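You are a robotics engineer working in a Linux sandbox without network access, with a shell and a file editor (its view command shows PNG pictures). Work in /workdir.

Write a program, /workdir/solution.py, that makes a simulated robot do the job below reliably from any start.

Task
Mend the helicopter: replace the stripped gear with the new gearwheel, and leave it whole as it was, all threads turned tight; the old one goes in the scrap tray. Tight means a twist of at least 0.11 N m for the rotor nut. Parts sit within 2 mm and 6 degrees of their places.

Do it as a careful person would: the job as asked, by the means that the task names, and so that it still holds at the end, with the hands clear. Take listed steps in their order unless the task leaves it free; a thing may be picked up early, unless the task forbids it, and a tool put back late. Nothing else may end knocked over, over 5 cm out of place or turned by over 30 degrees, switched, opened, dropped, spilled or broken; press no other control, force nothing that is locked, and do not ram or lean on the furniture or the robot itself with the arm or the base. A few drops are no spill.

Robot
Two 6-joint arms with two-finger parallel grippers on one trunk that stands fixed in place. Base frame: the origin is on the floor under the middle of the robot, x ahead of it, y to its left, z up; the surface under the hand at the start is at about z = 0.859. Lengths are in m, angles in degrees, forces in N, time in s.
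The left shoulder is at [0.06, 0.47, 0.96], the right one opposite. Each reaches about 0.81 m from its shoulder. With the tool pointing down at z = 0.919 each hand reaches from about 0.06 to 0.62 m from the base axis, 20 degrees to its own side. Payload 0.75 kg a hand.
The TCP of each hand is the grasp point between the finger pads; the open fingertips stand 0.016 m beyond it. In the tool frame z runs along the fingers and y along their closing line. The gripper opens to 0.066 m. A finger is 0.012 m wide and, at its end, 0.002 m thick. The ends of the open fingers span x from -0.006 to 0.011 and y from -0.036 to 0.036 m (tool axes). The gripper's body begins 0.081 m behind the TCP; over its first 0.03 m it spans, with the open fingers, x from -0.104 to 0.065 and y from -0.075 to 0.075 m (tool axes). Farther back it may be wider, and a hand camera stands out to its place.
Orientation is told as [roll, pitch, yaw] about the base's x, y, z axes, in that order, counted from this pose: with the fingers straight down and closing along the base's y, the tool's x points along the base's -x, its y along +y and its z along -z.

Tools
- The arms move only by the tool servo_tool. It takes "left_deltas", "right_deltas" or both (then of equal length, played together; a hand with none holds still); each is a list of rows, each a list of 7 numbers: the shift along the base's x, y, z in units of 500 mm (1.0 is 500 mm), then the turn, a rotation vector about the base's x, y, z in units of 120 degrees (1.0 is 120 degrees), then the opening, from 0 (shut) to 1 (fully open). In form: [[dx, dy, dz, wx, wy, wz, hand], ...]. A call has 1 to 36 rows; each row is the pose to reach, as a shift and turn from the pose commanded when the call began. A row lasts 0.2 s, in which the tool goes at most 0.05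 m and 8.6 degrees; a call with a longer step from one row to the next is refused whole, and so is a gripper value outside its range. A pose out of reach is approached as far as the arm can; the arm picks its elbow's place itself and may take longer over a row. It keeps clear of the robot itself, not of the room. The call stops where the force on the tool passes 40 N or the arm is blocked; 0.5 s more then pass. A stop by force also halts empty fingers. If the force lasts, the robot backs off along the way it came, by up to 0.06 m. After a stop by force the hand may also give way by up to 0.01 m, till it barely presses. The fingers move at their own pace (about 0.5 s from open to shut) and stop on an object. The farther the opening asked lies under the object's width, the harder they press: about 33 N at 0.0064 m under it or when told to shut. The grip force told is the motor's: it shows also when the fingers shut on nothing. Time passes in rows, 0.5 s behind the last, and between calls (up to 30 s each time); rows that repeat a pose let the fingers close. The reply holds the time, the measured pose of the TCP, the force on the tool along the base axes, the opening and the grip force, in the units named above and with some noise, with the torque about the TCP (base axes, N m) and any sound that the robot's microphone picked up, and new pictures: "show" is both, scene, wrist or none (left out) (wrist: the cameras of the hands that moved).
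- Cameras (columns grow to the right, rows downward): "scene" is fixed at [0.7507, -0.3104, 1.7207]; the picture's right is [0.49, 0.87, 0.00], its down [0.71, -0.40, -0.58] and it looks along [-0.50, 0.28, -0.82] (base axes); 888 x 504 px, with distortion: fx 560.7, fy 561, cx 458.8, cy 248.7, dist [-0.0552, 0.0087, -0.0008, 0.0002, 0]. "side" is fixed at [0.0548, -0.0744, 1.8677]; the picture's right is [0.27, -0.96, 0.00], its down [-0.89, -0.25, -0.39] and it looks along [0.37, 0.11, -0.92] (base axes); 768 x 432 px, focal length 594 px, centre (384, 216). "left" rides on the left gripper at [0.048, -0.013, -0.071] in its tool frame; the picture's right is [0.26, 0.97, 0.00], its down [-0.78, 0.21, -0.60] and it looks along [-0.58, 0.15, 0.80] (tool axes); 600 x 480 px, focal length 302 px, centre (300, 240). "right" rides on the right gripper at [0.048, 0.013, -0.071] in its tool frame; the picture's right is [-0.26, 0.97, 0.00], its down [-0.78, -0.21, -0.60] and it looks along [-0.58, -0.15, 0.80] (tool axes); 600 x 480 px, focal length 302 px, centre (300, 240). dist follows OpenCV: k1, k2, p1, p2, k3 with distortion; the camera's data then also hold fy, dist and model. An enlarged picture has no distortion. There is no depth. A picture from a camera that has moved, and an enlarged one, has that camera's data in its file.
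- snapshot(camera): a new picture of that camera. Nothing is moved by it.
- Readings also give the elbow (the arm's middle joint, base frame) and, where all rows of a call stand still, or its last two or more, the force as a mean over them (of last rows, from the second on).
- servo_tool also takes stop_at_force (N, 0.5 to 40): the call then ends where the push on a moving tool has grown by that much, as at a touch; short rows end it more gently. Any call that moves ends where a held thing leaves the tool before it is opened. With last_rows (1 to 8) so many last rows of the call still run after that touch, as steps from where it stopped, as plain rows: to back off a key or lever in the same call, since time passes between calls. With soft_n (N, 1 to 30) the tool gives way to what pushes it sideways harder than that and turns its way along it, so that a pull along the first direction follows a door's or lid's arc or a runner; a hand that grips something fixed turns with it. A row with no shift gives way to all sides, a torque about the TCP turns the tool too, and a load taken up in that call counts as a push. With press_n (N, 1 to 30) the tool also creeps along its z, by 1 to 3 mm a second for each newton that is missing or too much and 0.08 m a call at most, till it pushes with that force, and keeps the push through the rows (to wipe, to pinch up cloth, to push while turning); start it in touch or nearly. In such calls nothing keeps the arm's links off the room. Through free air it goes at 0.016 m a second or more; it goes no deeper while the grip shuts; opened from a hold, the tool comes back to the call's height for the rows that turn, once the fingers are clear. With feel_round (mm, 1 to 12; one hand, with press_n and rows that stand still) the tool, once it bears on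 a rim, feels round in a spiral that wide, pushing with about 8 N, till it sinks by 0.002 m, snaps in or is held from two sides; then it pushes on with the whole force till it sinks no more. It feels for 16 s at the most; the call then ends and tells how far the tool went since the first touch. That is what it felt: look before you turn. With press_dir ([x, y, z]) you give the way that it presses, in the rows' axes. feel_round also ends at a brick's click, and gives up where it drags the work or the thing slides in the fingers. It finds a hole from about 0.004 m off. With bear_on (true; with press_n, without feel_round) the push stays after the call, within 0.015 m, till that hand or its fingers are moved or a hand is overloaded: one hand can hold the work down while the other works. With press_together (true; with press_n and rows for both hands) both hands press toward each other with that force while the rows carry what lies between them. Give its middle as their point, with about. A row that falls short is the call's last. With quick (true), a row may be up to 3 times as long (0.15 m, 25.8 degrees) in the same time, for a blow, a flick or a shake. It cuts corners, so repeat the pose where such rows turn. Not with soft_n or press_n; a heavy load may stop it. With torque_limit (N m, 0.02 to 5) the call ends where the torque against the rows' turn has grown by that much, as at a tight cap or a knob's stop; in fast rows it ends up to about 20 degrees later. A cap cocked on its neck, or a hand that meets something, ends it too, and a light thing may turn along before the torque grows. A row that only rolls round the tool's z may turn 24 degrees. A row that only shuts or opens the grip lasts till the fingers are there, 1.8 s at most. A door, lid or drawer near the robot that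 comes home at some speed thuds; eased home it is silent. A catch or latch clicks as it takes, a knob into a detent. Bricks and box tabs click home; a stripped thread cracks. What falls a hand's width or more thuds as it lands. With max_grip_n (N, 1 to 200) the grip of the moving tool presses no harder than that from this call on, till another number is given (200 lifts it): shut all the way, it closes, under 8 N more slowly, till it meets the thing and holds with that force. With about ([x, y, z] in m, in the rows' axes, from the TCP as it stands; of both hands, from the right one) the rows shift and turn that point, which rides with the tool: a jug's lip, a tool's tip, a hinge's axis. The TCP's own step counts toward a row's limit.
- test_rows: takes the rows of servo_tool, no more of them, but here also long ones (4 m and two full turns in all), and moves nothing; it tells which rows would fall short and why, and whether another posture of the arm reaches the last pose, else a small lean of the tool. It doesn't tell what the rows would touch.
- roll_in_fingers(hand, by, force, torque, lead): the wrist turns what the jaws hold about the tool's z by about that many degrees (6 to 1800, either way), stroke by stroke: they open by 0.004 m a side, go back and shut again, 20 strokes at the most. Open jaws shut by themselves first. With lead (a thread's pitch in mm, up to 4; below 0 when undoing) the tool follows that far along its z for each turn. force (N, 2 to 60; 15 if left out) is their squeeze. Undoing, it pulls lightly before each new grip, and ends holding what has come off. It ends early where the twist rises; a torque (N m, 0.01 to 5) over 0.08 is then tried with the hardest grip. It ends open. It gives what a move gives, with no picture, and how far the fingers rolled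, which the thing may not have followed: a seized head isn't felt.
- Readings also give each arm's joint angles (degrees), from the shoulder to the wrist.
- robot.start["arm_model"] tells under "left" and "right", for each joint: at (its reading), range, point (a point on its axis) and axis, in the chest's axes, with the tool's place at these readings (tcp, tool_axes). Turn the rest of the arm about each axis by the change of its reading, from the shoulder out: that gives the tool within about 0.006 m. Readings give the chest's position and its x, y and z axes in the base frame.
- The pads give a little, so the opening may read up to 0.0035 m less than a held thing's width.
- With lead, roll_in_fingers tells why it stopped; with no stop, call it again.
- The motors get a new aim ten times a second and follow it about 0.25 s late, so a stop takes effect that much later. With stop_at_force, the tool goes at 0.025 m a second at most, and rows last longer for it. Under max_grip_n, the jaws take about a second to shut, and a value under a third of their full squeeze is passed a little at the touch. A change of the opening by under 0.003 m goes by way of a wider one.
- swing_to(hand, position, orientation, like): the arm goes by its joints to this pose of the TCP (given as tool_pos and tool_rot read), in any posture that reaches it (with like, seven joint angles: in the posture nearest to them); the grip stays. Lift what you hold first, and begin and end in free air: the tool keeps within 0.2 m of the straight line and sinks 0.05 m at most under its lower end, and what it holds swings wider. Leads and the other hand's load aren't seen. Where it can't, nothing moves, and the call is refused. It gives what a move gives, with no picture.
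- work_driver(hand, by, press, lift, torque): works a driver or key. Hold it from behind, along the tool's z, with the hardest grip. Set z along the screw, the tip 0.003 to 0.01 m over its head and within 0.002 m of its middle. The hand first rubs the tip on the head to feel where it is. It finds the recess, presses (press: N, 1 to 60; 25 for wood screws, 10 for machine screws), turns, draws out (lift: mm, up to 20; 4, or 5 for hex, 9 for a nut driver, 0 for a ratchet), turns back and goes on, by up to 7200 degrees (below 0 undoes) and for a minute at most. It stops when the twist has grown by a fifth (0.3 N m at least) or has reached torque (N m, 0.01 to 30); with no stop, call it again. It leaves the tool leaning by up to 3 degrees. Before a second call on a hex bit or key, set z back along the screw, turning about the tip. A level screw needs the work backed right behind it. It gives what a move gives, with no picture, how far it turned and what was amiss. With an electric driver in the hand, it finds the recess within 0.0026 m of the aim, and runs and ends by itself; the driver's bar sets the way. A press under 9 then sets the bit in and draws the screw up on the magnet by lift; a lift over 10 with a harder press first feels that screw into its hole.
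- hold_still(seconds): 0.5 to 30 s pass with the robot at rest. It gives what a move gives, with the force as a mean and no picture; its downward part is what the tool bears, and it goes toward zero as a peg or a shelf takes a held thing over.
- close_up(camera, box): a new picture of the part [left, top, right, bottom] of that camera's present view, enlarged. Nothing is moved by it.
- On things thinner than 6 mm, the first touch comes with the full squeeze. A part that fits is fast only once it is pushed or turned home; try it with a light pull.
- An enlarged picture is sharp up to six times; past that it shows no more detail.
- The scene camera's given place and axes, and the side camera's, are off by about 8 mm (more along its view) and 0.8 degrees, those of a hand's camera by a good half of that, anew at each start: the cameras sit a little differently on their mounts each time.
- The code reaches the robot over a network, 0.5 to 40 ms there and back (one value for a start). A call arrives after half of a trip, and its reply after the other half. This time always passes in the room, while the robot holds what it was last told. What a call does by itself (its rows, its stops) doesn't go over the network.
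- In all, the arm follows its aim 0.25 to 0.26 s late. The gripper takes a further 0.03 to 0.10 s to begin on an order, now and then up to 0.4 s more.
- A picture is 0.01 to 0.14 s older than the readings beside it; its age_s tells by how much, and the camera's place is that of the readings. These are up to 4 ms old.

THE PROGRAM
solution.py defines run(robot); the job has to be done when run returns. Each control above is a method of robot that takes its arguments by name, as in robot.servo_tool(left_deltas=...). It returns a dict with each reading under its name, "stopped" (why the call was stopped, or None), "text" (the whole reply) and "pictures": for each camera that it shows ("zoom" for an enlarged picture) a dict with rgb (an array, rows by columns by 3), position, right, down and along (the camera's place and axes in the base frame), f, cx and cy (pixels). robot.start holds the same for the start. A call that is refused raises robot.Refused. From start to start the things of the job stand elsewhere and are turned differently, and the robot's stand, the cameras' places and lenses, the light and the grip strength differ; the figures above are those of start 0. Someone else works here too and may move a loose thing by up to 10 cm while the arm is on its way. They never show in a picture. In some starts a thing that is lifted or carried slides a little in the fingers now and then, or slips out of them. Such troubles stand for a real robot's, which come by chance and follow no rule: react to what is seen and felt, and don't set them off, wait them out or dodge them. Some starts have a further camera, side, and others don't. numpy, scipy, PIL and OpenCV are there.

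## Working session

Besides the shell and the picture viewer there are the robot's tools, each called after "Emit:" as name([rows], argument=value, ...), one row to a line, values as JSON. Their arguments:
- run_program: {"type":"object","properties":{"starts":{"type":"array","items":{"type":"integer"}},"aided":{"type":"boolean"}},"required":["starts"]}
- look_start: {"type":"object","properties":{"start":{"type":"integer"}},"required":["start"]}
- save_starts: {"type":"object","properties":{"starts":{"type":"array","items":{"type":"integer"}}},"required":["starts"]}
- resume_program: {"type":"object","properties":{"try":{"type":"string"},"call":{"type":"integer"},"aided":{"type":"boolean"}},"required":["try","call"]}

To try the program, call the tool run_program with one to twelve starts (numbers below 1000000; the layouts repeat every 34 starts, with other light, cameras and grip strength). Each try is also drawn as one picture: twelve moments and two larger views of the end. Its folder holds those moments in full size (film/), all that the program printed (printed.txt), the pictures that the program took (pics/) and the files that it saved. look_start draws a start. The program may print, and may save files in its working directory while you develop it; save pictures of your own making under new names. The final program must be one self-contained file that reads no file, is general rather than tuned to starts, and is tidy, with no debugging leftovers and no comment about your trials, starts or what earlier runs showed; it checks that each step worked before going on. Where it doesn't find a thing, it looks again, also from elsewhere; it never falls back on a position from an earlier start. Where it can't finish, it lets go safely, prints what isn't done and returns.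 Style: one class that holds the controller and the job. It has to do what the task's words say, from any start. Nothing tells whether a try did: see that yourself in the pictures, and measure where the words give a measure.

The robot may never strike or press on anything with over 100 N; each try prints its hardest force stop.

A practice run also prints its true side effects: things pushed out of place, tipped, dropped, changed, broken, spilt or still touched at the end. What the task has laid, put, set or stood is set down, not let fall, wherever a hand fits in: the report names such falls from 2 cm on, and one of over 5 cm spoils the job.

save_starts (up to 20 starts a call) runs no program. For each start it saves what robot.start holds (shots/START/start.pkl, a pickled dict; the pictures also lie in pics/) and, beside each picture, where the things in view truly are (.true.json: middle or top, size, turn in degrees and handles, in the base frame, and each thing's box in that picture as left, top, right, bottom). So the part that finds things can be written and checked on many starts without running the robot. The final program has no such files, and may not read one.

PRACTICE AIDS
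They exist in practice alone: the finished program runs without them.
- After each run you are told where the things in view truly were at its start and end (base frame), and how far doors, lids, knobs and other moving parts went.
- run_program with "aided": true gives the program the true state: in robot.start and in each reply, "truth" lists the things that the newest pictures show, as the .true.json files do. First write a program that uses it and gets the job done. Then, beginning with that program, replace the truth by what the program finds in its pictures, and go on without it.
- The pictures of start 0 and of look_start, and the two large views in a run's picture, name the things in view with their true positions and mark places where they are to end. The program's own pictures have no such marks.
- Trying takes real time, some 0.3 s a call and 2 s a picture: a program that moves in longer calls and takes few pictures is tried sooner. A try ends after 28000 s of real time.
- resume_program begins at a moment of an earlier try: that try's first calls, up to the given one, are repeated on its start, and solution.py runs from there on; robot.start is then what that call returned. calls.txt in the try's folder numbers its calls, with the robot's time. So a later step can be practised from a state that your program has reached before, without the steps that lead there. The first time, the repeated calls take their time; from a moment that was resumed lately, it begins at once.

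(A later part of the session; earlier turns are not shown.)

```bash
cd /workdir && cat src/h_handling.py src/i_job.py; cat my/dev.py; cat solution.py
```

```text
    # ------------------------------------------------------------ handling parts

    def surroundings(self, *ignored):
        """Points on all known things but the ignored ones."""
        names = [name for name in THINGS if name in self.nodes and name not in ignored]
        return np.vstack([np.zeros(3)] + [carry(self.pose(name), THINGS[name].bulk) for name in names])

    def merit(self, side, pose, name, obstacles):
        """How well a tool pose suits a part: room for the hand, reach to spare and an easy wrist."""
        arm = self.arms[side]
        spare, roll = headroom(arm, pose), abs(wrist_roll(arm, pose))
        if spare < 20 or roll > 155:
            return -1e3
        x, y, z = carry(inv(pose), obstacles).T
        room = min(np.hypot(np.maximum(np.maximum(back - x, x - front), 0),
                            np.maximum(np.abs(y) - half, 0))[z < bottom + 6].min(initial=25)
                   for back, front, half, bottom in hand_boxes(THINGS[name].across + 16))
        short = max(0.0, self.bench + CRUISE + 12 - pose[2, 3] - spare)
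        return room + 3 * min(room - 8, 0) - 0.12 * short - 0.03 * roll

    def grip_pose(self, name, degrees, lean):
        """The tool's pose on a part; degrees count from the heading of a square part."""
        about, pose = THINGS[name], self.pose(name)
        height = about.grip + 6 * np.sin(np.radians(lean))
        degrees += heading(pose) if about.square else 0
        tip = FINGERTIP * (name != "nut", 1, 1)  # the nut is held on the wrist's own axis
        return pointing_down(pose[:3, 3] + (0, 0, height), degrees, lean) @ frame(-tip)

    def choose_grip(self, side, name):
        about, mounted = THINGS[name], self.nodes[name].parent == "helicopter"
        obstacles = self.surroundings(*(self.group("helicopter") if mounted else [name]))
        turns = range(-90, 270, about.period if about.period == 180 else 60) if about.square else range(0, 360, 10)

        def worth(grip):
            odd = about.square and grip[0] != -90
            return self.merit(side, self.grip_pose(name, *grip), name, obstacles) - 0.2 * grip[1] - 8 * odd

        grip = max(((degrees, lean) for degrees in turns for lean in about.leans), key=worth)
        if worth(grip) < -500:
            raise RuntimeError(f"the {name} is out of reach")
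        return grip

    def approach(self, side, name, goal):
        """Bring the open fingers round a part; goal gives the tool's pose from the latest estimate."""
        self.set_jaws(side, THINGS[name].across + 16)
        self.travel(side, goal())
        self.look(side, name)
        self.glide(side, raised(goal(), 16), pace=8)
        self.look(side, name)
        self.glide(side, goal(), pace=1.5)
        self.settle(side, goal())

    def close_on(self, side, name, newtons=GRIP):
        self.set_jaws(side, 0, max_grip_n=newtons)
        if abs(self.arms[side].width + 1 - THINGS[name].across) > 4:
            raise InterruptedError(f"the fingers missed the {name}")

    def take_hold(self, side, name):
        """From now on a part goes with the hand, in the middle between the pads."""
        hold = inv(self.pose(side)) @ self.pose(name)
        hold[1, 3] = 0
        self.place(name, side, hold, spread((1, 0.3, 1), 1.5))

    def pick(self, side, name):
        """Grip a part and draw it off the mast, or lift it from the bench."""
        grip = self.choose_grip(side, name)
        self.approach(side, name, lambda: self.grip_pose(name, *grip))
        self.close_on(side, name)
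        mounted = self.nodes[name].parent == "helicopter"
        self.take_hold(side, name)
        start = self.pose(side)
        rise = MAST_TOP + 8 - self.on_mast(name)[2, 3] if mounted else 30
        self.glide(side, raised(start, 8), pace=2, free=False)
        self.glide(side, raised(start, min(rise, headroom(self.arms[side], start))), pace=5, free=False)
        self.look(side, "helicopter" if mounted else None, closely=True)

    def holding(self, name, pose):
        """The tool's pose that puts a held part at a pose."""
        return pose @ inv(self.nodes[name].pose)

    def room_map(self, name):
        """How far each cell of the bench is from its edge and from other things."""
        bare = self.bare.astype(np.uint8)
        for other in THINGS:
            if other in self.nodes and other != name:
                for body in SHAPES[other].solids:
                    cells = (carry(self.pose(other), body.corners)[:, :2] - MAP_LOW) / MAP_GRAIN
                    cv2.fillConvexPoly(bare, cv2.convexHull(cells.round().astype(np.int32)), 0)
        return cv2.distanceTransform(np.pad(bare, 1), cv2.DIST_L2, 5)[1:-1, 1:-1] * MAP_GRAIN

    def choose_spot(self, side, name, shared):
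        """A free place for a held part: one that both hands reach, or else one out of their way."""
        room, obstacles, mast = self.room_map(name), self.surroundings(name), self.pose("helicopter")
        cells = np.argwhere(room[::3, ::3] > 10)[:, ::-1] * 3
        places = MAP_LOW + cells * MAP_GRAIN
        if shared:
            cost = 0.25 * np.max([norm(places - arm.shoulder[:2], axis=1) for arm in self.arms.values()], axis=0)
        else:
            cost = 0.12 * norm(places - mast[:2, 3], axis=1) + np.maximum(200 - places[:, 1], 0)
        options = []
        for degrees in heading(mast) + np.arange(0, 360, 90 if THINGS[name].square else 30):
            outline_cells = np.round(carry(upright(degrees=degrees), THINGS[name].bulk)[:, :2] / MAP_GRAIN)
            u, v = np.clip(cells[:, None] + np.unique(outline_cells.astype(int), axis=0), 0, MAP_SIZE - 1).T
            margin = room[v, u].min(0)
            worth = np.minimum(margin, 14 if shared else 36) - cost - 1e3 * (margin < 5)
            for k in np.argsort(-worth)[:150:2]:
                spot = upright((*places[k], self.bench), degrees)
                options.append((worth[k] + self.merit(side, self.holding(name, spot), name, obstacles), spot))
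        worth, spot = max(options, key=lambda option: option[0], default=(-1e3, None))
        if worth < -500:
            raise RuntimeError(f"there is no free place for the {name}")
        return spot

    def set_down(self, side, name, spot, target=None):
        """Lower a held part until it stands at spot(), let go, and see that it stays."""
        self.travel(side, self.holding(name, spot()))
        if target:
            self.look(side, target)
        self.glide(side, self.holding(name, raised(spot(), 34 if target else 14)))
        self.look(side, target)
        self.glide(side, self.holding(name, raised(spot(), -3)), pace=1.5, free=False)
        if self.pose(name)[2, 3] > spot()[2, 3] + 4:
            cell = (spot()[:2, 3] - MAP_LOW) / MAP_GRAIN
            self.bare[np.hypot(*(np.indices(self.bare.shape)[::-1].T - cell).T) < 10] = False
            raise InterruptedError(f"something is in the way of the {name}")
        self.bear(side, 0)
        self.stand(name, self.pose(name), 1.5, 3, spot()[2, 3] - self.bench)
        self.let_go(side, name)
        self.look(side, name)

    def let_go(self, side, name):
        self.set_jaws(side, THINGS[name].across + 16)
        self.glide(side, raised(self.pose(side), min(35, headroom(self.arms[side], self.pose(side)))), pace=6)

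    def easiest_turn(self, side, name, pose, obstacles):
        """Of the headings at which a held part looks the same, the one that suits the hand."""
        about = THINGS[name]
        return max(range(0, 360, about.period), key=lambda degrees: (
            self.merit(side, self.holding(name, pose @ upright(degrees=degrees)), name, obstacles)
            - 20 * (about.square and degrees != 0)))

    def slide_on(self, name, degrees, rest):
        """Put the part that the left hand holds over the mast and carry it down to a height."""
        def goal(height, aside=(0, 0), spin=0.0):
            return self.holding(name, self.pose("helicopter") @ upright((*aside, height), degrees + spin))

        def sinks_to(height, **shift):
            self.glide("left", goal(height - 4, **shift), pace=1.2, free=False)
            return self.on_mast(name)[2, 3] < height + 1.5

        asides = [(0, 0)] * 2 + [polar(radius, angle)[:2] for radius in (0.9, 1.6) for angle in (0, 180, 90, 270)]
        self.travel("left", goal(MAST_TOP + 6))
        for aside in asides:
            self.look("left", "helicopter", closely=True)
            self.settle("left", goal(MAST_TOP + 5, aside), within=0.8, level=3)
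            if sinks_to(max(MAST_TOP - 5, rest), aside=aside):
                break
            self.glide("left", goal(MAST_TOP + 9), pace=4, free=False)
        else:
            raise InterruptedError(f"the {name} did not find the mast")
        if rest > THREAD_FOOT:
            return
        for aside in asides * 2:
            if sinks_to(THREAD_FOOT - 5, aside=aside):
                break
            self.glide("left", goal(THREAD_FOOT + 5), pace=2, free=False)
        else:
            raise InterruptedError(f"the {name} catches on the thread")
        self.glide("left", goal(rest + 16), pace=3, free=False)
        self.look("left", "helicopter")
        for spin in (0, 1.2, -1.2, 2.5, -2.5, 4, -4):
            self.glide("left", goal(rest + 13, spin=spin), pace=2, free=False)
            if sinks_to(rest + 0.5, spin=spin):
                return
        raise InterruptedError(f"the {name} did not go down to its seat")

    # ------------------------------------------------------------ the nut

    def nut_pose(self, roll):
        """The tool's pose on the nut, with the wrist's own axis along the mast."""
        return self.grip_pose("nut", azimuth(self.arms["left"], self.pose("nut")[:3, 3]) + roll, 0)

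    def regrip_nut(self, roll):
        self.set_jaws("left", THINGS["nut"].across + 11)
        self.roll("left", roll - wrist_roll(self.arms["left"], self.pose("left")))
        self.loosen("rotor head", spread(0, (0, 0, 2)))
        self.look("left", "nut")
        self.settle("left", self.nut_pose(roll))

    def turn_nut(self, degrees, **options):
        """One stroke, leaning on the nut so that the helicopter stays where it is."""
        self.bear("left", 5)
        stopped = self.roll("left", degrees, **options)
        self.bear("left", 0)
        height = np.clip(self.on_mast("nut")[2, 3] + degrees / 360, THINGS["nut"].seat, THREAD_TOP)
        self.thread("nut", height)
        return stopped

    def comes_off(self):
        """Pull lightly on the nut and see whether it leaves the mast."""
        start = self.pose("left")
        self.take_hold("left", "nut")
        self.glide("left", raised(start, 7), pace=2, free=False)
        self.loosen("helicopter", spread((1, 1, 2), 0))
        self.look("left", "helicopter", closely=True)
        free = self.on_mast("nut")[2, 3] > THREAD_TOP + 3
        if not free:
            self.thread("nut", THREAD_TOP)
            self.glide("left", start, pace=2, free=False)
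        self.stand("helicopter", self.pose("helicopter"), 1, 1)
        return free

    # ------------------------------------------------------------ the job

    def calibrate(self, side):
        """Learn the errors of an arm's readings from several views of the helicopter."""
        self.distrust(side)
        for swerve in (0, 10, -10):
            self.travel(side, self.viewpoint(side, "helicopter", swerve))
            if self.sight_fingers(side) > 0.4:
                break
            self.distrust(side)
        self.find(side, "helicopter")
        for swerve in (11, -11, 0):
            self.travel(side, self.viewpoint(side, "helicopter", swerve))
            if not self.confirm(self.photograph(side), "helicopter"):
                raise InterruptedError("the views of the helicopter disagree")

    def get_ready(self):
        for side in ("right", "left"):
            self.rest(side)
        view = self.photograph("scene")
        for name in ("helicopter", "new gear", "scrap tray"):
            self.stand(name, np.eye(4), 0, 0)
            if name == "helicopter":
                for part in ("old gear", "bridge", "swashplate", "rotor head", "nut"):
                    self.thread(part, THINGS[part].seat)
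            self.stand(name, self.overview(view, name)[0], 15, 3)
        self.calibrate("left")
        self.bench = self.pose("helicopter")[2, 3]
        for view in self.sweep("left"):
            self.chart(view)
        self.find("left", "new gear")

    def undo_nut(self):
        if self.nodes["nut"].parent != "helicopter":
            return
        self.approach("left", "nut", lambda: self.nut_pose(-STROKE / 2))
        while self.turns_undone < 16:
            self.close_on("left", "nut")
            self.turn_nut(STROKE)
            self.turns_undone += STROKE / 360
            if self.turns_undone > THREAD_TOP - THINGS["nut"].seat + 0.5 and self.comes_off():
                return
            self.regrip_nut(-STROKE / 2)
        raise RuntimeError("the nut does not come off")

    def have(self, side, name):
        if self.load(side) != name:
            self.pick(side, name)

    def lay_aside(self, name):
        self.have("left", name)
        spot = self.choose_spot("left", name, shared=name == "old gear")
        self.set_down("left", name, lambda: spot)

    def call_right_hand(self):
        self.rest("left")
        self.calibrate("right")

    def scrap_old_gear(self):
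        if not self.load("right"):
            self.find("right", "scrap tray")
        self.have("right", "old gear")
        floor = frame((0, 0, TRAY_FLOOR))
        degrees = self.easiest_turn("right", "old gear", self.pose("scrap tray") @ floor,
                                    self.surroundings("old gear", "scrap tray"))
        self.set_down("right", "old gear", lambda: self.pose("scrap tray") @ floor @ upright(degrees=degrees),
                      "scrap tray")
        if np.abs(carry(inv(self.pose("scrap tray")), self.pose("old gear")[:3, 3])[:2]).max() > 25:
            raise InterruptedError("the old gear is not in the tray")
        self.rest("right")

    def mount(self, name):
        about = THINGS[name]
        self.have("left", name)
        degrees = self.easiest_turn("left", name, raised(self.pose("helicopter"), about.seat), np.zeros((1, 3)))
        self.slide_on(name, degrees, about.seat)
        self.bear("left", 0)
        self.thread(name, about.seat, heading(self.on_mast(name)))
        self.loosen(name, spread((0, 0, 1.5), (0, 0, 2)))
        self.let_go("left", name)
        self.look("left", name, closely=True)
        if not self.seated(name):
            raise InterruptedError(f"the {name} does not sit right")

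    def seated(self, name):
        about, pose = THINGS[name], self.on_mast(name)
        turned = abs(wrap(heading(pose), about.period)) if about.square else 0
        return self.nodes[name].parent == "helicopter" and abs(pose[2, 3] - about.seat) < 1.5 and turned < 4

    def attempt(self, step, *arguments):
        """Do a step, and begin it anew after a mishap."""
        for _ in range(6):
            try:
                return step(*arguments)
            except InterruptedError as mishap:
                print(f"Trying again: {mishap}.")
                self.steady()
        raise RuntimeError("it went wrong again and again")

    def steady(self):
        """After a mishap, open the hands that hold nothing."""
        for side, arm in self.arms.items():
            if not self.load(side) and arm.opening == 0:
                self.set_jaws(side, arm.width + 24)

    def steps(self):
        parts = ("rotor head", "swashplate", "bridge")
        return [
            ("find the helicopter and the new gear", self.get_ready),
            ("undo the nut", self.undo_nut),
            *((f"lay the {name} aside", self.lay_aside, name) for name in ("nut", *parts, "old gear")),
            ("bring the right hand", self.call_right_hand),
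            ("put the old gear in the scrap tray", self.scrap_old_gear),
            *((f"mount the {name}", self.mount, name) for name in ("new gear", *parts[::-1]))]

    def repair(self):
        steps = self.steps()
        while steps:
            try:
                self.attempt(*steps[0][1:])
            except (RuntimeError, self.robot.Refused) as trouble:
                print(f"Stopped: {trouble}. Not done: {'; '.join(step[0] for step in steps)}.")
                return
            del steps[0]
        print("The helicopter is mended.")


def run(robot):
    Mechanic(robot).repair()
import sys,pickle,os,traceback
sys.path.insert(0,'/workdir/my')
import core
from core import *
np.set_printoptions(precision=2,suppress=True,linewidth=200)
def draw(m,view,names=None,k=1):
    img=cv2.resize(view.rgb,None,fx=k,fy=k,interpolation=cv2.INTER_CUBIC) if k!=1 else view.rgb.copy()
    cols=[(0,255,0),(255,0,255),(0,255,255),(255,255,0)]
    for j,n in enumerate(names or [n for n in m.nodes if n in SHAPES]):
        for p in (m.edges_in_sight(view,n).pixels+.5)*k-.5:
            cv2.circle(img,tuple(int(x) for x in np.round(p*16)),13,cols[j%4],-1,cv2.LINE_AA,4)
    return img
NAMES={'nut':'rotor nut','rotor head':'rotor head','swashplate':'swashplate','bridge':'bearing bridge','old gear':'stripped gear','new gear':'gearwheel','helicopter':'model helicopter','scrap tray':'scrap tray'}
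class Spy:
    def __init__(s,robot): s.r=robot; s.start=robot.start; s.Refused=robot.Refused; s.log=[]; s.n=0; s.truth={t['name']:t for t in robot.start.get('truth',[])}
    def __getattr__(s,name):
        def f(**k):
            r=getattr(s.r,name)(**k); s.n+=1
            for t in r.get('truth') or []:
                if 'centre' in t: s.truth[t['name']]=t
            s.log.append((s.n,name,k,{a:b for a,b in r.items() if a!='pictures'})); s.last=r
            return r
        return f
class Dev(Mechanic):
    def __init__(s,robot):
        s.shots=[]; s.tag=''; s.out=open('trace.txt','w')
        super().__init__(Spy(robot))
    def say(s,*a,loud=False):
        print(s.robot.n,*a,file=s.out,flush=True)
        if loud: print(s.robot.n,*a)
    def photograph(s,camera):
        v=super().photograph(camera); s.note(v,s.robot.last['pictures'][camera]); return v
    def enlarge(s,view,point,times):
        v=super().enlarge(view,point,times); s.note(v,s.robot.last['pictures']['zoom']); return v
    def note(s,v,pic):
        v.shot=dict(n=s.robot.n,tag=s.tag,camera=v.camera,pic={k:x for k,x in pic.items() if k!='rgb'},before=s.state(),truth=s.robot.last.get('truth'),file=f'shot{len(s.shots):03d}.png')
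        cv2.imwrite(v.shot['file'],pic['rgb'][...,::-1]); s.shots.append(v.shot); s.lastview=v
    def state(s):
        return (s.remember(),{k:(a.joints.copy(),a.width) for k,a in s.arms.items()})
    def fit(s,views,*a,**k):
        super().fit(views,*a,**k)
        for v in views:
            if hasattr(v,'shot'): v.shot['after']=s.state()
    def lock(s,view,*a,**k):
        r=super().lock(view,*a,**k)
        if hasattr(view,'shot'): view.shot['after']=s.state()
        return r
    def trials(s,view,name,reach):
        s.scores=[]
        for x in super().trials(view,name,reach): s.scores.append(round(float(x),2)); yield x
    def confirm(s,view,name,*a,**k):
        r=super().confirm(view,name,*a,**k); N=s.nodes[name]; P=N.pose
        if hasattr(view,'shot'): view.shot['after']=s.state()
        t=s.robot.truth.get(NAMES[name])
        s.say('  see#%d'%(len(s.shots)-1),name,'in',N.parent,r,s.scores,P[:3,3].round(1),'h %.1f t %.1f'%(heading(P),tilt(P)),*([t['centre'],t['yaw'],t['tilt']] if t else []))
        return r
    def sight_fingers(s,side):
        r=super().sight_fingers(side); s.say('fingers %.2f'%r); return r
    def attempt(s,step,*a):
        s.tag=step.__name__+' '+' '.join(a); s.say('STEP',s.tag,'t=%.0f'%s.reply['clock']); s.checkpoint(); s.stepno=getattr(s,'stepno',0)+1
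        def logged(*a):
            try: return step(*a)
            except (InterruptedError,RuntimeError) as e: s.say('MISHAP',s.tag,e,loud=True); raise
        return super().attempt(logged,*a)
    def settle(s,side,goal,**k):
        n=s.robot.n; r=super().settle(side,goal,**k); s.say('  settle',r,s.robot.n-n,(carry(s.pose(side),FINGERTIP)-carry(goal,FINGERTIP)).round(1)); return r
    def glide(s,side,*g,**k):
        super().glide(side,*g,**k)
        if not k.get('free',True):
            L=s.load(side); s.status('  push miss %s'%gap(s.pose(side),g[-1])[:3].round(1)+(' foot %s h %.1f'%(s.on_mast(L)[:3,3].round(1),heading(s.on_mast(L))) if L else ''),side,loud=False)
    def close_on(s,side,*a,**k):
        try: super().close_on(side,*a,**k)
        finally: s.status('  shut',side,loud=False)
    def roll(s,side,d,**k):
        r=super().roll(side,d,**k); s.status('  roll %.0f'%d,side,loud=False); return r
    def choose_grip(s,*a):
        r=super().choose_grip(*a); s.say('grip',a,r); return r
    def choose_spot(s,*a,**k):
        r=super().choose_spot(*a,**k); s.say('spot',a,(inv(s.pose('helicopter'))@r)[:2,3].round(),round(heading(r))); return r
    def command(s,tool,**k):
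        r=super().command(tool,**k)
        if r['stopped']: s.say('STOPPED',r['stopped'])
        if 'sound' in r['text'].lower() or 'heard' in r['text'].lower(): s.say('TEXT',[l for l in r['text'].split('\n') if 'sound' in l.lower() or 'heard' in l.lower()])
        return r
    def status(s,tag,side='left',loud=True):
        r=s.reply; T=s.pose(side); H=s.pose('helicopter') if 'helicopter' in s.nodes else np.eye(4)
        s.say(tag,'tip',carry(inv(H)@T,FINGERTIP),'yaw %.1f tilt %.1f'%(heading(T),180-tilt(T)),'F',r[side+'_wrist_force'],'Tz',r[side+'_wrist_torque'][2],'w %.1f'%s.arms[side].width,'g',r[side+'_grip_force'],r['stopped'] or '',loud=loud)
    def checkpoint(s,**extra):
        pickle.dump(({k:v for k,v in s.__dict__.items() if k not in('robot','out','shots','lastview')},s.robot.start,extra),open(f'ckpt{s.robot.n}.pkl','wb'))
    def steps(s): return super().steps()[getattr(s,'stepno',0):]
    def save(s):
        pickle.dump(dict(bare=s.bare,shots=s.shots,log=s.robot.log,start=s.robot.start),open('dev.pkl','wb'))
def main(robot,job,cls=Dev,resume=None):
    if resume:
        d,start,extra=pickle.load(open('/workdir/runs/%s/ckpt%d.pkl'%resume,'rb'))
        m=cls.__new__(cls); m.__dict__.update(d); m.robot=Spy(robot); m.robot.start=start; m.robot.n=resume[1]; m.shots=[]; m.out=open('trace.txt','w')
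    else: m=cls(robot)
    try: job(m)
    except Exception: traceback.print_exc(file=sys.stdout)
    m.save()
class Fake:
    Refused=Exception
    def __init__(s,start): s.start=start
def load(d):
    D=pickle.load(open(d+'/dev.pkl','rb')); m=Mechanic(Fake(D['start'])); D['dir']=d
    return m,D
def restore(m,D,i,when='after'):
    sh=D['shots'][i]; mem,arms=sh.get(when,sh['before']); m.recall(mem)
    for k,(q,w) in arms.items(): m.arms[k].joints=q; m.arms[k].width=w
    return make_view(dict(sh['pic'],rgb=np.ascontiguousarray(cv2.imread(D['dir']+'/'+sh['file'])[...,::-1])),sh['camera'])
if __name__=='__main__':
    from pm import montage
    m,D=load(sys.argv[1]); N=len(D['shots']); idx=list(eval(sys.argv[3])) if len(sys.argv)>3 else range(N); ims=[]
    idx=[i for i in idx if i<N]
    for i in idx:
        v=restore(m,D,i); ims.append(v.rgb if len(sys.argv)>4 and sys.argv[4]=='raw' else draw(m,v))
    montage(ims,int(sys.argv[2]),out='/workdir/my/m.png',labels=[f"{i%N} c{D['shots'][i]['n']} {D['shots'][i]['tag']}" for i in idx]); print(N)
import sys; sys.path.insert(0,'/workdir/my')
from dev import *
def tr(m):
    return [m.robot.truth[NAMES[n]]['yaw'] for n in ('nut','rotor head','helicopter')]
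def job(m):
    m.attempt(m.get_ready)
    arm=m.arms['left']
    def step(d,tag):
        m.roll('left',d); T=[m.reply['left_wrist_torque'][2]]
        for k in range(3): T.append(m.command('hold_still',seconds=.5)['left_wrist_torque'][2])
        m.photograph('left'); y=tr(m)
        m.say('RAMP',tag,'lag %.2f'%np.degrees(gap(arm.aim,forward(arm,arm.joints)[0])[5]),'%.3f'%np.mean(T),T,y,'rel',wrap(y[0]-y[2]),'Fz',m.reply['left_wrist_force'][2],'w %.1f'%arm.width,'z %.1f'%carry(inv(m.pose('helicopter'))@m.pose('left'),FINGERTIP)[2])
        return np.mean(T),y
    m.approach('left','nut',lambda: m.nut_pose(30))
    for d in (5,5,5,-5,-5,-5): step(d,'open')
    m.close_on('left','nut',200); m.bear('left',10)
    for k in range(14): step(4,'undo')
    m.bear('left',0); m.regrip_nut(100); m.close_on('left','nut',200); m.bear('left',15)
    y0=tr(m)[2]
    for k in range(36):
        t,y=step(-5,'tight')
        if abs(wrap(y[2]-y0))>15: break
def run(robot): main(robot,job)
```

View /workdir/start0/pics/000_scene.png

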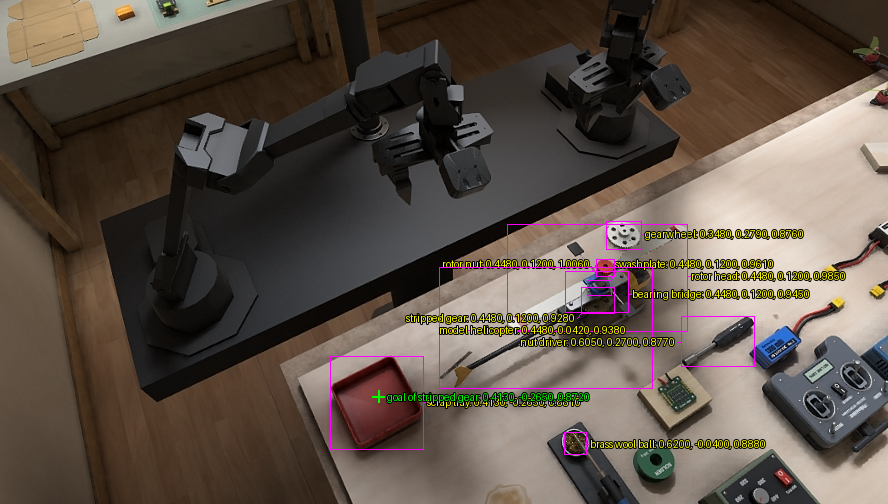

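```bash
cd /workdir && ls runs && cat my/dry.py && grep -E "RAMP" runs/019_start19/trace.txt | cut -c1-200
```

```text
003_start0
004_start0
005_start0
005_start1
006_start0
007_start0
007_start6
008_start0
009_start0
010_start0
011_start0
012_start0
013_start0
014_start0
014_start19
014_start2
014_start31
014_start32
014_start5
015_start19
016_start0
016_start19
016_start32
017_start0
018_start0
018_start19
018_start32
019_start19
019_start4
from dev import *
import json,tempfile,time
class Stub:
    class Refused(Exception): pass
    def __init__(s,start):
        s.start=start; s.r=dict(start); s.arms={k:make_arm(start,k) for k in SIDES}; s.t=0; s.rows=0
        for k,a in s.arms.items(): a.joints=np.radians(start[k+'_joint angles'])[JOINTS]; a.aim=forward(a,a.joints)[0]
    def put(s,k,T):
        a=s.arms[k]; a.joints=backward(a,T,a.joints); P=forward(a,a.joints)[0]
        if norm(gap(T,P)[:3])>3: print('short',k,gap(T,P)[:3])
        if np.abs(a.joints[5])>np.radians(172): print('roll limit',np.degrees(a.joints))
        s.r[k+'_tool_pos']=P[:3,3]/1e3; s.r[k+'_tool_rot']=Rotation.from_matrix(P[:3,:3]@DOWN).as_euler('xyz',degrees=True); s.r[k+'_joint angles']=np.degrees(np.insert(a.joints,2,0))
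    def swing_to(s,hand,position,orientation,like):
        a=s.arms[hand]; a.joints=np.radians(like)[JOINTS]; a.aim=pointing_down(np.array(position)*1e3,orientation[2]); s.put(hand,a.aim); return dict(s.r)
    def servo_tool(s,**k):
        for side in SIDES:
            if side+'_deltas' in k:
                a=s.arms[side]; last=a.aim; assert len(k[side+'_deltas'])<=36
                for d in k[side+'_deltas']:
                    T=moved(a.aim,np.array(d[:6])*np.repeat([500,np.radians(120)],3)); g=gap(T,last); last=T
                    assert norm(g[:3])<50 and np.degrees(norm(g[3:]))<24; s.put(side,T); s.t+=.2
                a.aim=last; s.t+=.5; s.r[side+'_width']=d[6]*.066 if d[6] else s.across/1e3
        s.r['clock']=s.t; return dict(s.r)
    def snapshot(s,camera): return dict(s.r)
    def close_up(s,camera,box): return dict(s.r,pictures={'zoom':s.r['pictures'][camera]})
class Dry(Dev):
    def note(s,*a): s.shots.append(0)
    def checkpoint(s): pass
    def trials(s,*a): s.scores=[]; yield .6
    def fit(s,*a,**k): pass
    def sight_fingers(s,side): return 1
    def overview(s,view,name):
        t=TR[NAMES[name] if name!='helicopter' else 'rotor nut']; return [upright(np.array(t.get('centre',t.get('top')))*1e3)]
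    def chart(s,view):
        X=MAP_LOW+np.indices(s.bare.shape)[::-1].T.transpose(1,0,2)*MAP_GRAIN-s.pose('helicopter')[:2,3]
        s.bare=(abs(X[...,0])<136)&(X[...,1]<700)&(X[...,1]>-470)
    def close_on(s,side,name,*a): s.robot.r.across=THINGS[name].across; super().close_on(side,name,*a)
    def settle(s,side,goal,**k): s.arms[side].way[:]=0; return super().settle(side,goal,**k)
core.aim_for=lambda arm,j: forward(arm,j)[0]
for i in map(int,sys.argv[1:]):
    os.chdir('/workdir'); st=pickle.load(open(f'shots/{i}/start.pkl','rb')); TR={x['name']:x for x in json.load(open(f'shots/{i}/pics/000_scene.true.json'))['things']}
    os.chdir('/tmp'); t0=time.time(); m=Dry(Stub(st)); m.repair(); print(i,'calls',m.robot.n,'pics',len(m.shots),'t',round(m.robot.r.t),'cpu',round(time.time()-t0)); os.system("grep -E '^[0-9]+ (grip|spot)' trace.txt | cut -d' ' -f2- | tr -d \"'\" | tr '\\n' ';'; echo")
42 RAMP open lag 0.48 -0.115 [-0.12, -0.1, -0.1, -0.14] [-90.0, -90.0, -90.0] rel 0.0 Fz 0.3 w 40.9 z 137.9
47 RAMP open lag 0.78 -0.085 [-0.07, -0.08, -0.1, -0.09] [-90.0, -90.0, -90.0] rel 0.0 Fz -0.7 w 40.9 z 137.5
52 RAMP open lag 0.69 -0.093 [-0.11, -0.1, -0.09, -0.07] [-90.0, -90.0, -90.0] rel 0.0 Fz 0.3 w 40.9 z 137.5
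57 RAMP open lag -0.52 0.088 [0.08, 0.1, 0.09, 0.08] [-90.0, -90.0, -90.0] rel 0.0 Fz -1.9 w 40.9 z 137.6
62 RAMP open lag -0.42 0.098 [0.1, 0.08, 0.11, 0.1] [-90.0, -90.0, -90.0] rel 0.0 Fz 0.0 w 40.9 z 137.9
67 RAMP open lag -0.33 0.105 [0.12, 0.1, 0.12, 0.08] [-90.0, -90.0, -90.0] rel 0.0 Fz -1.6 w 40.9 z 138.2
74 RAMP undo lag 0.40 -0.122 [-0.12, -0.12, -0.12, -0.13] [-78.0, -90.0, -90.0] rel 12.0 Fz 12.5 w 23.3 z 136.2
79 RAMP undo lag 0.40 -0.128 [-0.14, -0.16, -0.1, -0.11] [-74.0, -90.0, -90.0] rel 16.0 Fz 12.1 w 23.3 z 136.1
84 RAMP undo lag 0.30 -0.117 [-0.13, -0.11, -0.12, -0.11] [-70.0, -90.0, -90.0] rel 20.0 Fz 10.9 w 23.3 z 136.1
89 RAMP undo lag 0.29 -0.125 [-0.15, -0.09, -0.13, -0.13] [-65.0, -90.0, -90.0] rel 25.0 Fz 10.4 w 23.3 z 136.1
94 RAMP undo lag 0.21 -0.115 [-0.09, -0.13, -0.13, -0.11] [-61.0, -90.0, -90.0] rel 29.0 Fz 16.1 w 23.3 z 136.0
99 RAMP undo lag 0.41 -0.095 [-0.13, -0.09, -0.07, -0.09] [-58.0, -89.0, -90.0] rel 32.0 Fz 12.1 w 23.3 z 136.0
104 RAMP undo lag 0.50 -0.110 [-0.09, -0.13, -0.11, -0.11] [-54.0, -89.0, -90.0] rel 36.0 Fz 13.0 w 23.3 z 136.0
109 RAMP undo lag 0.71 -0.128 [-0.13, -0.12, -0.11, -0.15] [-50.0, -89.0, -90.0] rel 40.0 Fz 10.9 w 23.3 z 135.9
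114 RAMP undo lag 0.31 -0.135 [-0.19, -0.14, -0.12, -0.09] [-45.0, -89.0, -90.0] rel 45.0 Fz 11.6 w 23.3 z 136.0
119 RAMP undo lag 0.51 -0.120 [-0.12, -0.12, -0.12, -0.12] [-41.0, -89.0, -90.0] rel 49.0 Fz 12.8 w 23.3 z 135.8
124 RAMP undo lag 0.42 -0.110 [-0.08, -0.11, -0.16, -0.09] [-37.0, -89.0, -90.0] rel 53.0 Fz 14.3 w 23.3 z 135.8
129 RAMP undo lag 0.32 -0.103 [-0.1, -0.1, -0.09, -0.12] [-33.0, -89.0, -90.0] rel 57.0 Fz 14.7 w 23.3 z 135.7
134 RAMP undo lag 0.22 -0.090 [-0.1, -0.08, -0.1, -0.08] [-29.0, -89.0, -90.0] rel 61.0 Fz 13.2 w 23.3 z 135.7
139 RAMP undo lag 0.33 -0.092 [-0.12, -0.09, -0.1, -0.06] [-25.0, -89.0, -90.0] rel 65.0 Fz 15.1 w 23.3 z 135.7
150 RAMP tight lag -0.52 0.115 [0.16, 0.1, 0.1, 0.1] [-14.0, -89.0, -90.0] rel 76.0 Fz 17.2 w 23.3 z 132.1
155 RAMP tight lag -0.63 0.113 [0.15, 0.12, 0.11, 0.07] [-19.0, -89.0, -90.0] rel 71.0 Fz 15.6 w 23.3 z 132.0
160 RAMP tight lag -0.34 0.098 [0.07, 0.09, 0.11, 0.12] [-24.0, -89.0, -90.0] rel 66.0 Fz 16.3 w 23.3 z 131.6
165 RAMP tight lag -0.25 0.122 [0.13, 0.13, 0.11, 0.12] [-30.0, -89.0, -90.0] rel 60.0 Fz 12.5 w 23.3 z 131.4
170 RAMP tight lag -0.45 0.107 [0.12, 0.1, 0.13, 0.08] [-34.0, -89.0, -90.0] rel 56.0 Fz 15.2 w 23.3 z 131.3
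175 RAMP tight lag -0.16 0.117 [0.13, 0.11, 0.12, 0.11] [-40.0, -89.0, -90.0] rel 50.0 Fz 14.9 w 23.3 z 131.1
180 RAMP tight lag -0.36 0.122 [0.14, 0.11, 0.11, 0.13] [-45.0, -89.0, -90.0] rel 45.0 Fz 17.3 w 23.1 z 130.9
185 RAMP tight lag -0.57 0.135 [0.14, 0.16, 0.12, 0.12] [-49.0, -89.0, -90.0] rel 41.0 Fz 15.0 w 23.0 z 130.7
190 RAMP tight lag -0.47 0.113 [0.11, 0.15, 0.12, 0.07] [-55.0, -89.0, -90.0] rel 35.0 Fz 16.6 w 23.0 z 130.4
195 RAMP tight lag -0.27 0.030 [0.06, 0.03, 0.02, 0.01] [-60.0, -89.0, -90.0] rel 30.0 Fz 15.3 w 23.0 z 130.3
200 RAMP tight lag -0.27 0.098 [0.12, 0.09, 0.09, 0.09] [-65.0, -90.0, -90.0] rel 25.0 Fz 15.6 w 23.0 z 130.3
205 RAMP tight lag -0.07 0.065 [0.12, 0.05, 0.04, 0.05] [-70.0, -90.0, -90.0] rel 20.0 Fz 15.0 w 23.0 z 130.2
210 RAMP tight lag -0.37 0.133 [0.15, 0.12, 0.13, 0.13] [-75.0, -90.0, -90.0] rel 15.0 Fz 12.3 w 23.0 z 130.3
215 RAMP tight lag -0.37 0.150 [0.17, 0.16, 0.16, 0.11] [-80.0, -90.0, -90.0] rel 10.0 Fz 14.9 w 23.0 z 130.2
220 RAMP tight lag -0.56 0.158 [0.2, 0.17, 0.11, 0.15] [-84.0, -91.0, -90.0] rel 6.0 Fz 15.3 w 23.0 z 130.1
225 RAMP tight lag -0.45 0.195 [0.21, 0.2, 0.2, 0.17] [-90.0, -93.0, -90.0] rel 0.0 Fz 13.0 w 23.0 z 130.1
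230 RAMP tight lag -0.35 0.173 [0.19, 0.16, 0.2, 0.14] [-95.0, -94.0, -90.0] rel -5.0 Fz 16.5 w 23.0 z 130.0
235 RAMP tight lag -0.44 0.200 [0.24, 0.2, 0.2, 0.16] [-100.0, -94.0, -90.0] rel -10.0 Fz 15.4 w 23.0 z 130.0
240 RAMP tight lag -0.43 0.160 [0.17, 0.15, 0.16, 0.16] [-105.0, -94.0, -90.0] rel -15.0 Fz 12.9 w 23.0 z 130.0
245 RAMP tight lag -0.33 0.160 [0.15, 0.17, 0.16, 0.16] [-110.0, -94.0, -90.0] rel -20.0 Fz 15.0 w 23.0 z 130.0
250 RAMP tight lag -0.12 0.107 [0.13, 0.14, 0.1, 0.06] [-115.0, -94.0, -90.0] rel -25.0 Fz 12.1 w 23.0 z 129.9
255 RAMP tight lag -0.21 0.163 [0.18, 0.17, 0.15, 0.15] [-120.0, -94.0, -90.0] rel -30.0 Fz 16.9 w 23.0 z 129.9
260 RAMP tight lag -0.20 0.158 [0.21, 0.15, 0.13, 0.14] [-125.0, -94.0, -90.0] rel -35.0 Fz 16.3 w 23.0 z 129.9
265 RAMP tight lag -0.30 0.155 [0.19, 0.16, 0.12, 0.15] [-129.0, -94.0, -90.0] rel -39.0 Fz 12.7 w 23.0 z 129.7
270 RAMP tight lag -0.50 0.292 [0.4, 0.31, 0.21, 0.25] [-130.0, -95.0, -91.0] rel -39.0 Fz 12.9 w 23.6 z 128.7
275 RAMP tight lag -0.60 0.265 [0.35, 0.24, 0.25, 0.22] [-133.0, -97.0, -92.0] rel -41.0 Fz 11.7 w 22.4 z 126.9
280 RAMP tight lag -0.70 0.283 [0.38, 0.28, 0.24, 0.23] [-138.0, -100.0, -96.0] rel -42.0 Fz 12.0 w 22.2 z 127.1
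285 RAMP tight lag -0.51 0.297 [0.41, 0.3, 0.24, 0.24] [-143.0, -104.0, -100.0] rel -43.0 Fz 11.8 w 22.2 z 126.9
290 RAMP tight lag -0.51 0.285 [0.4, 0.27, 0.24, 0.23] [-148.0, -108.0, -104.0] rel -44.0 Fz 12.5 w 22.2 z 126.7
295 RAMP tight lag -0.62 0.310 [0.42, 0.32, 0.25, 0.25] [-153.0, -112.0, -108.0] rel -45.0 Fz 11.1 w 22.1 z 126.5
```

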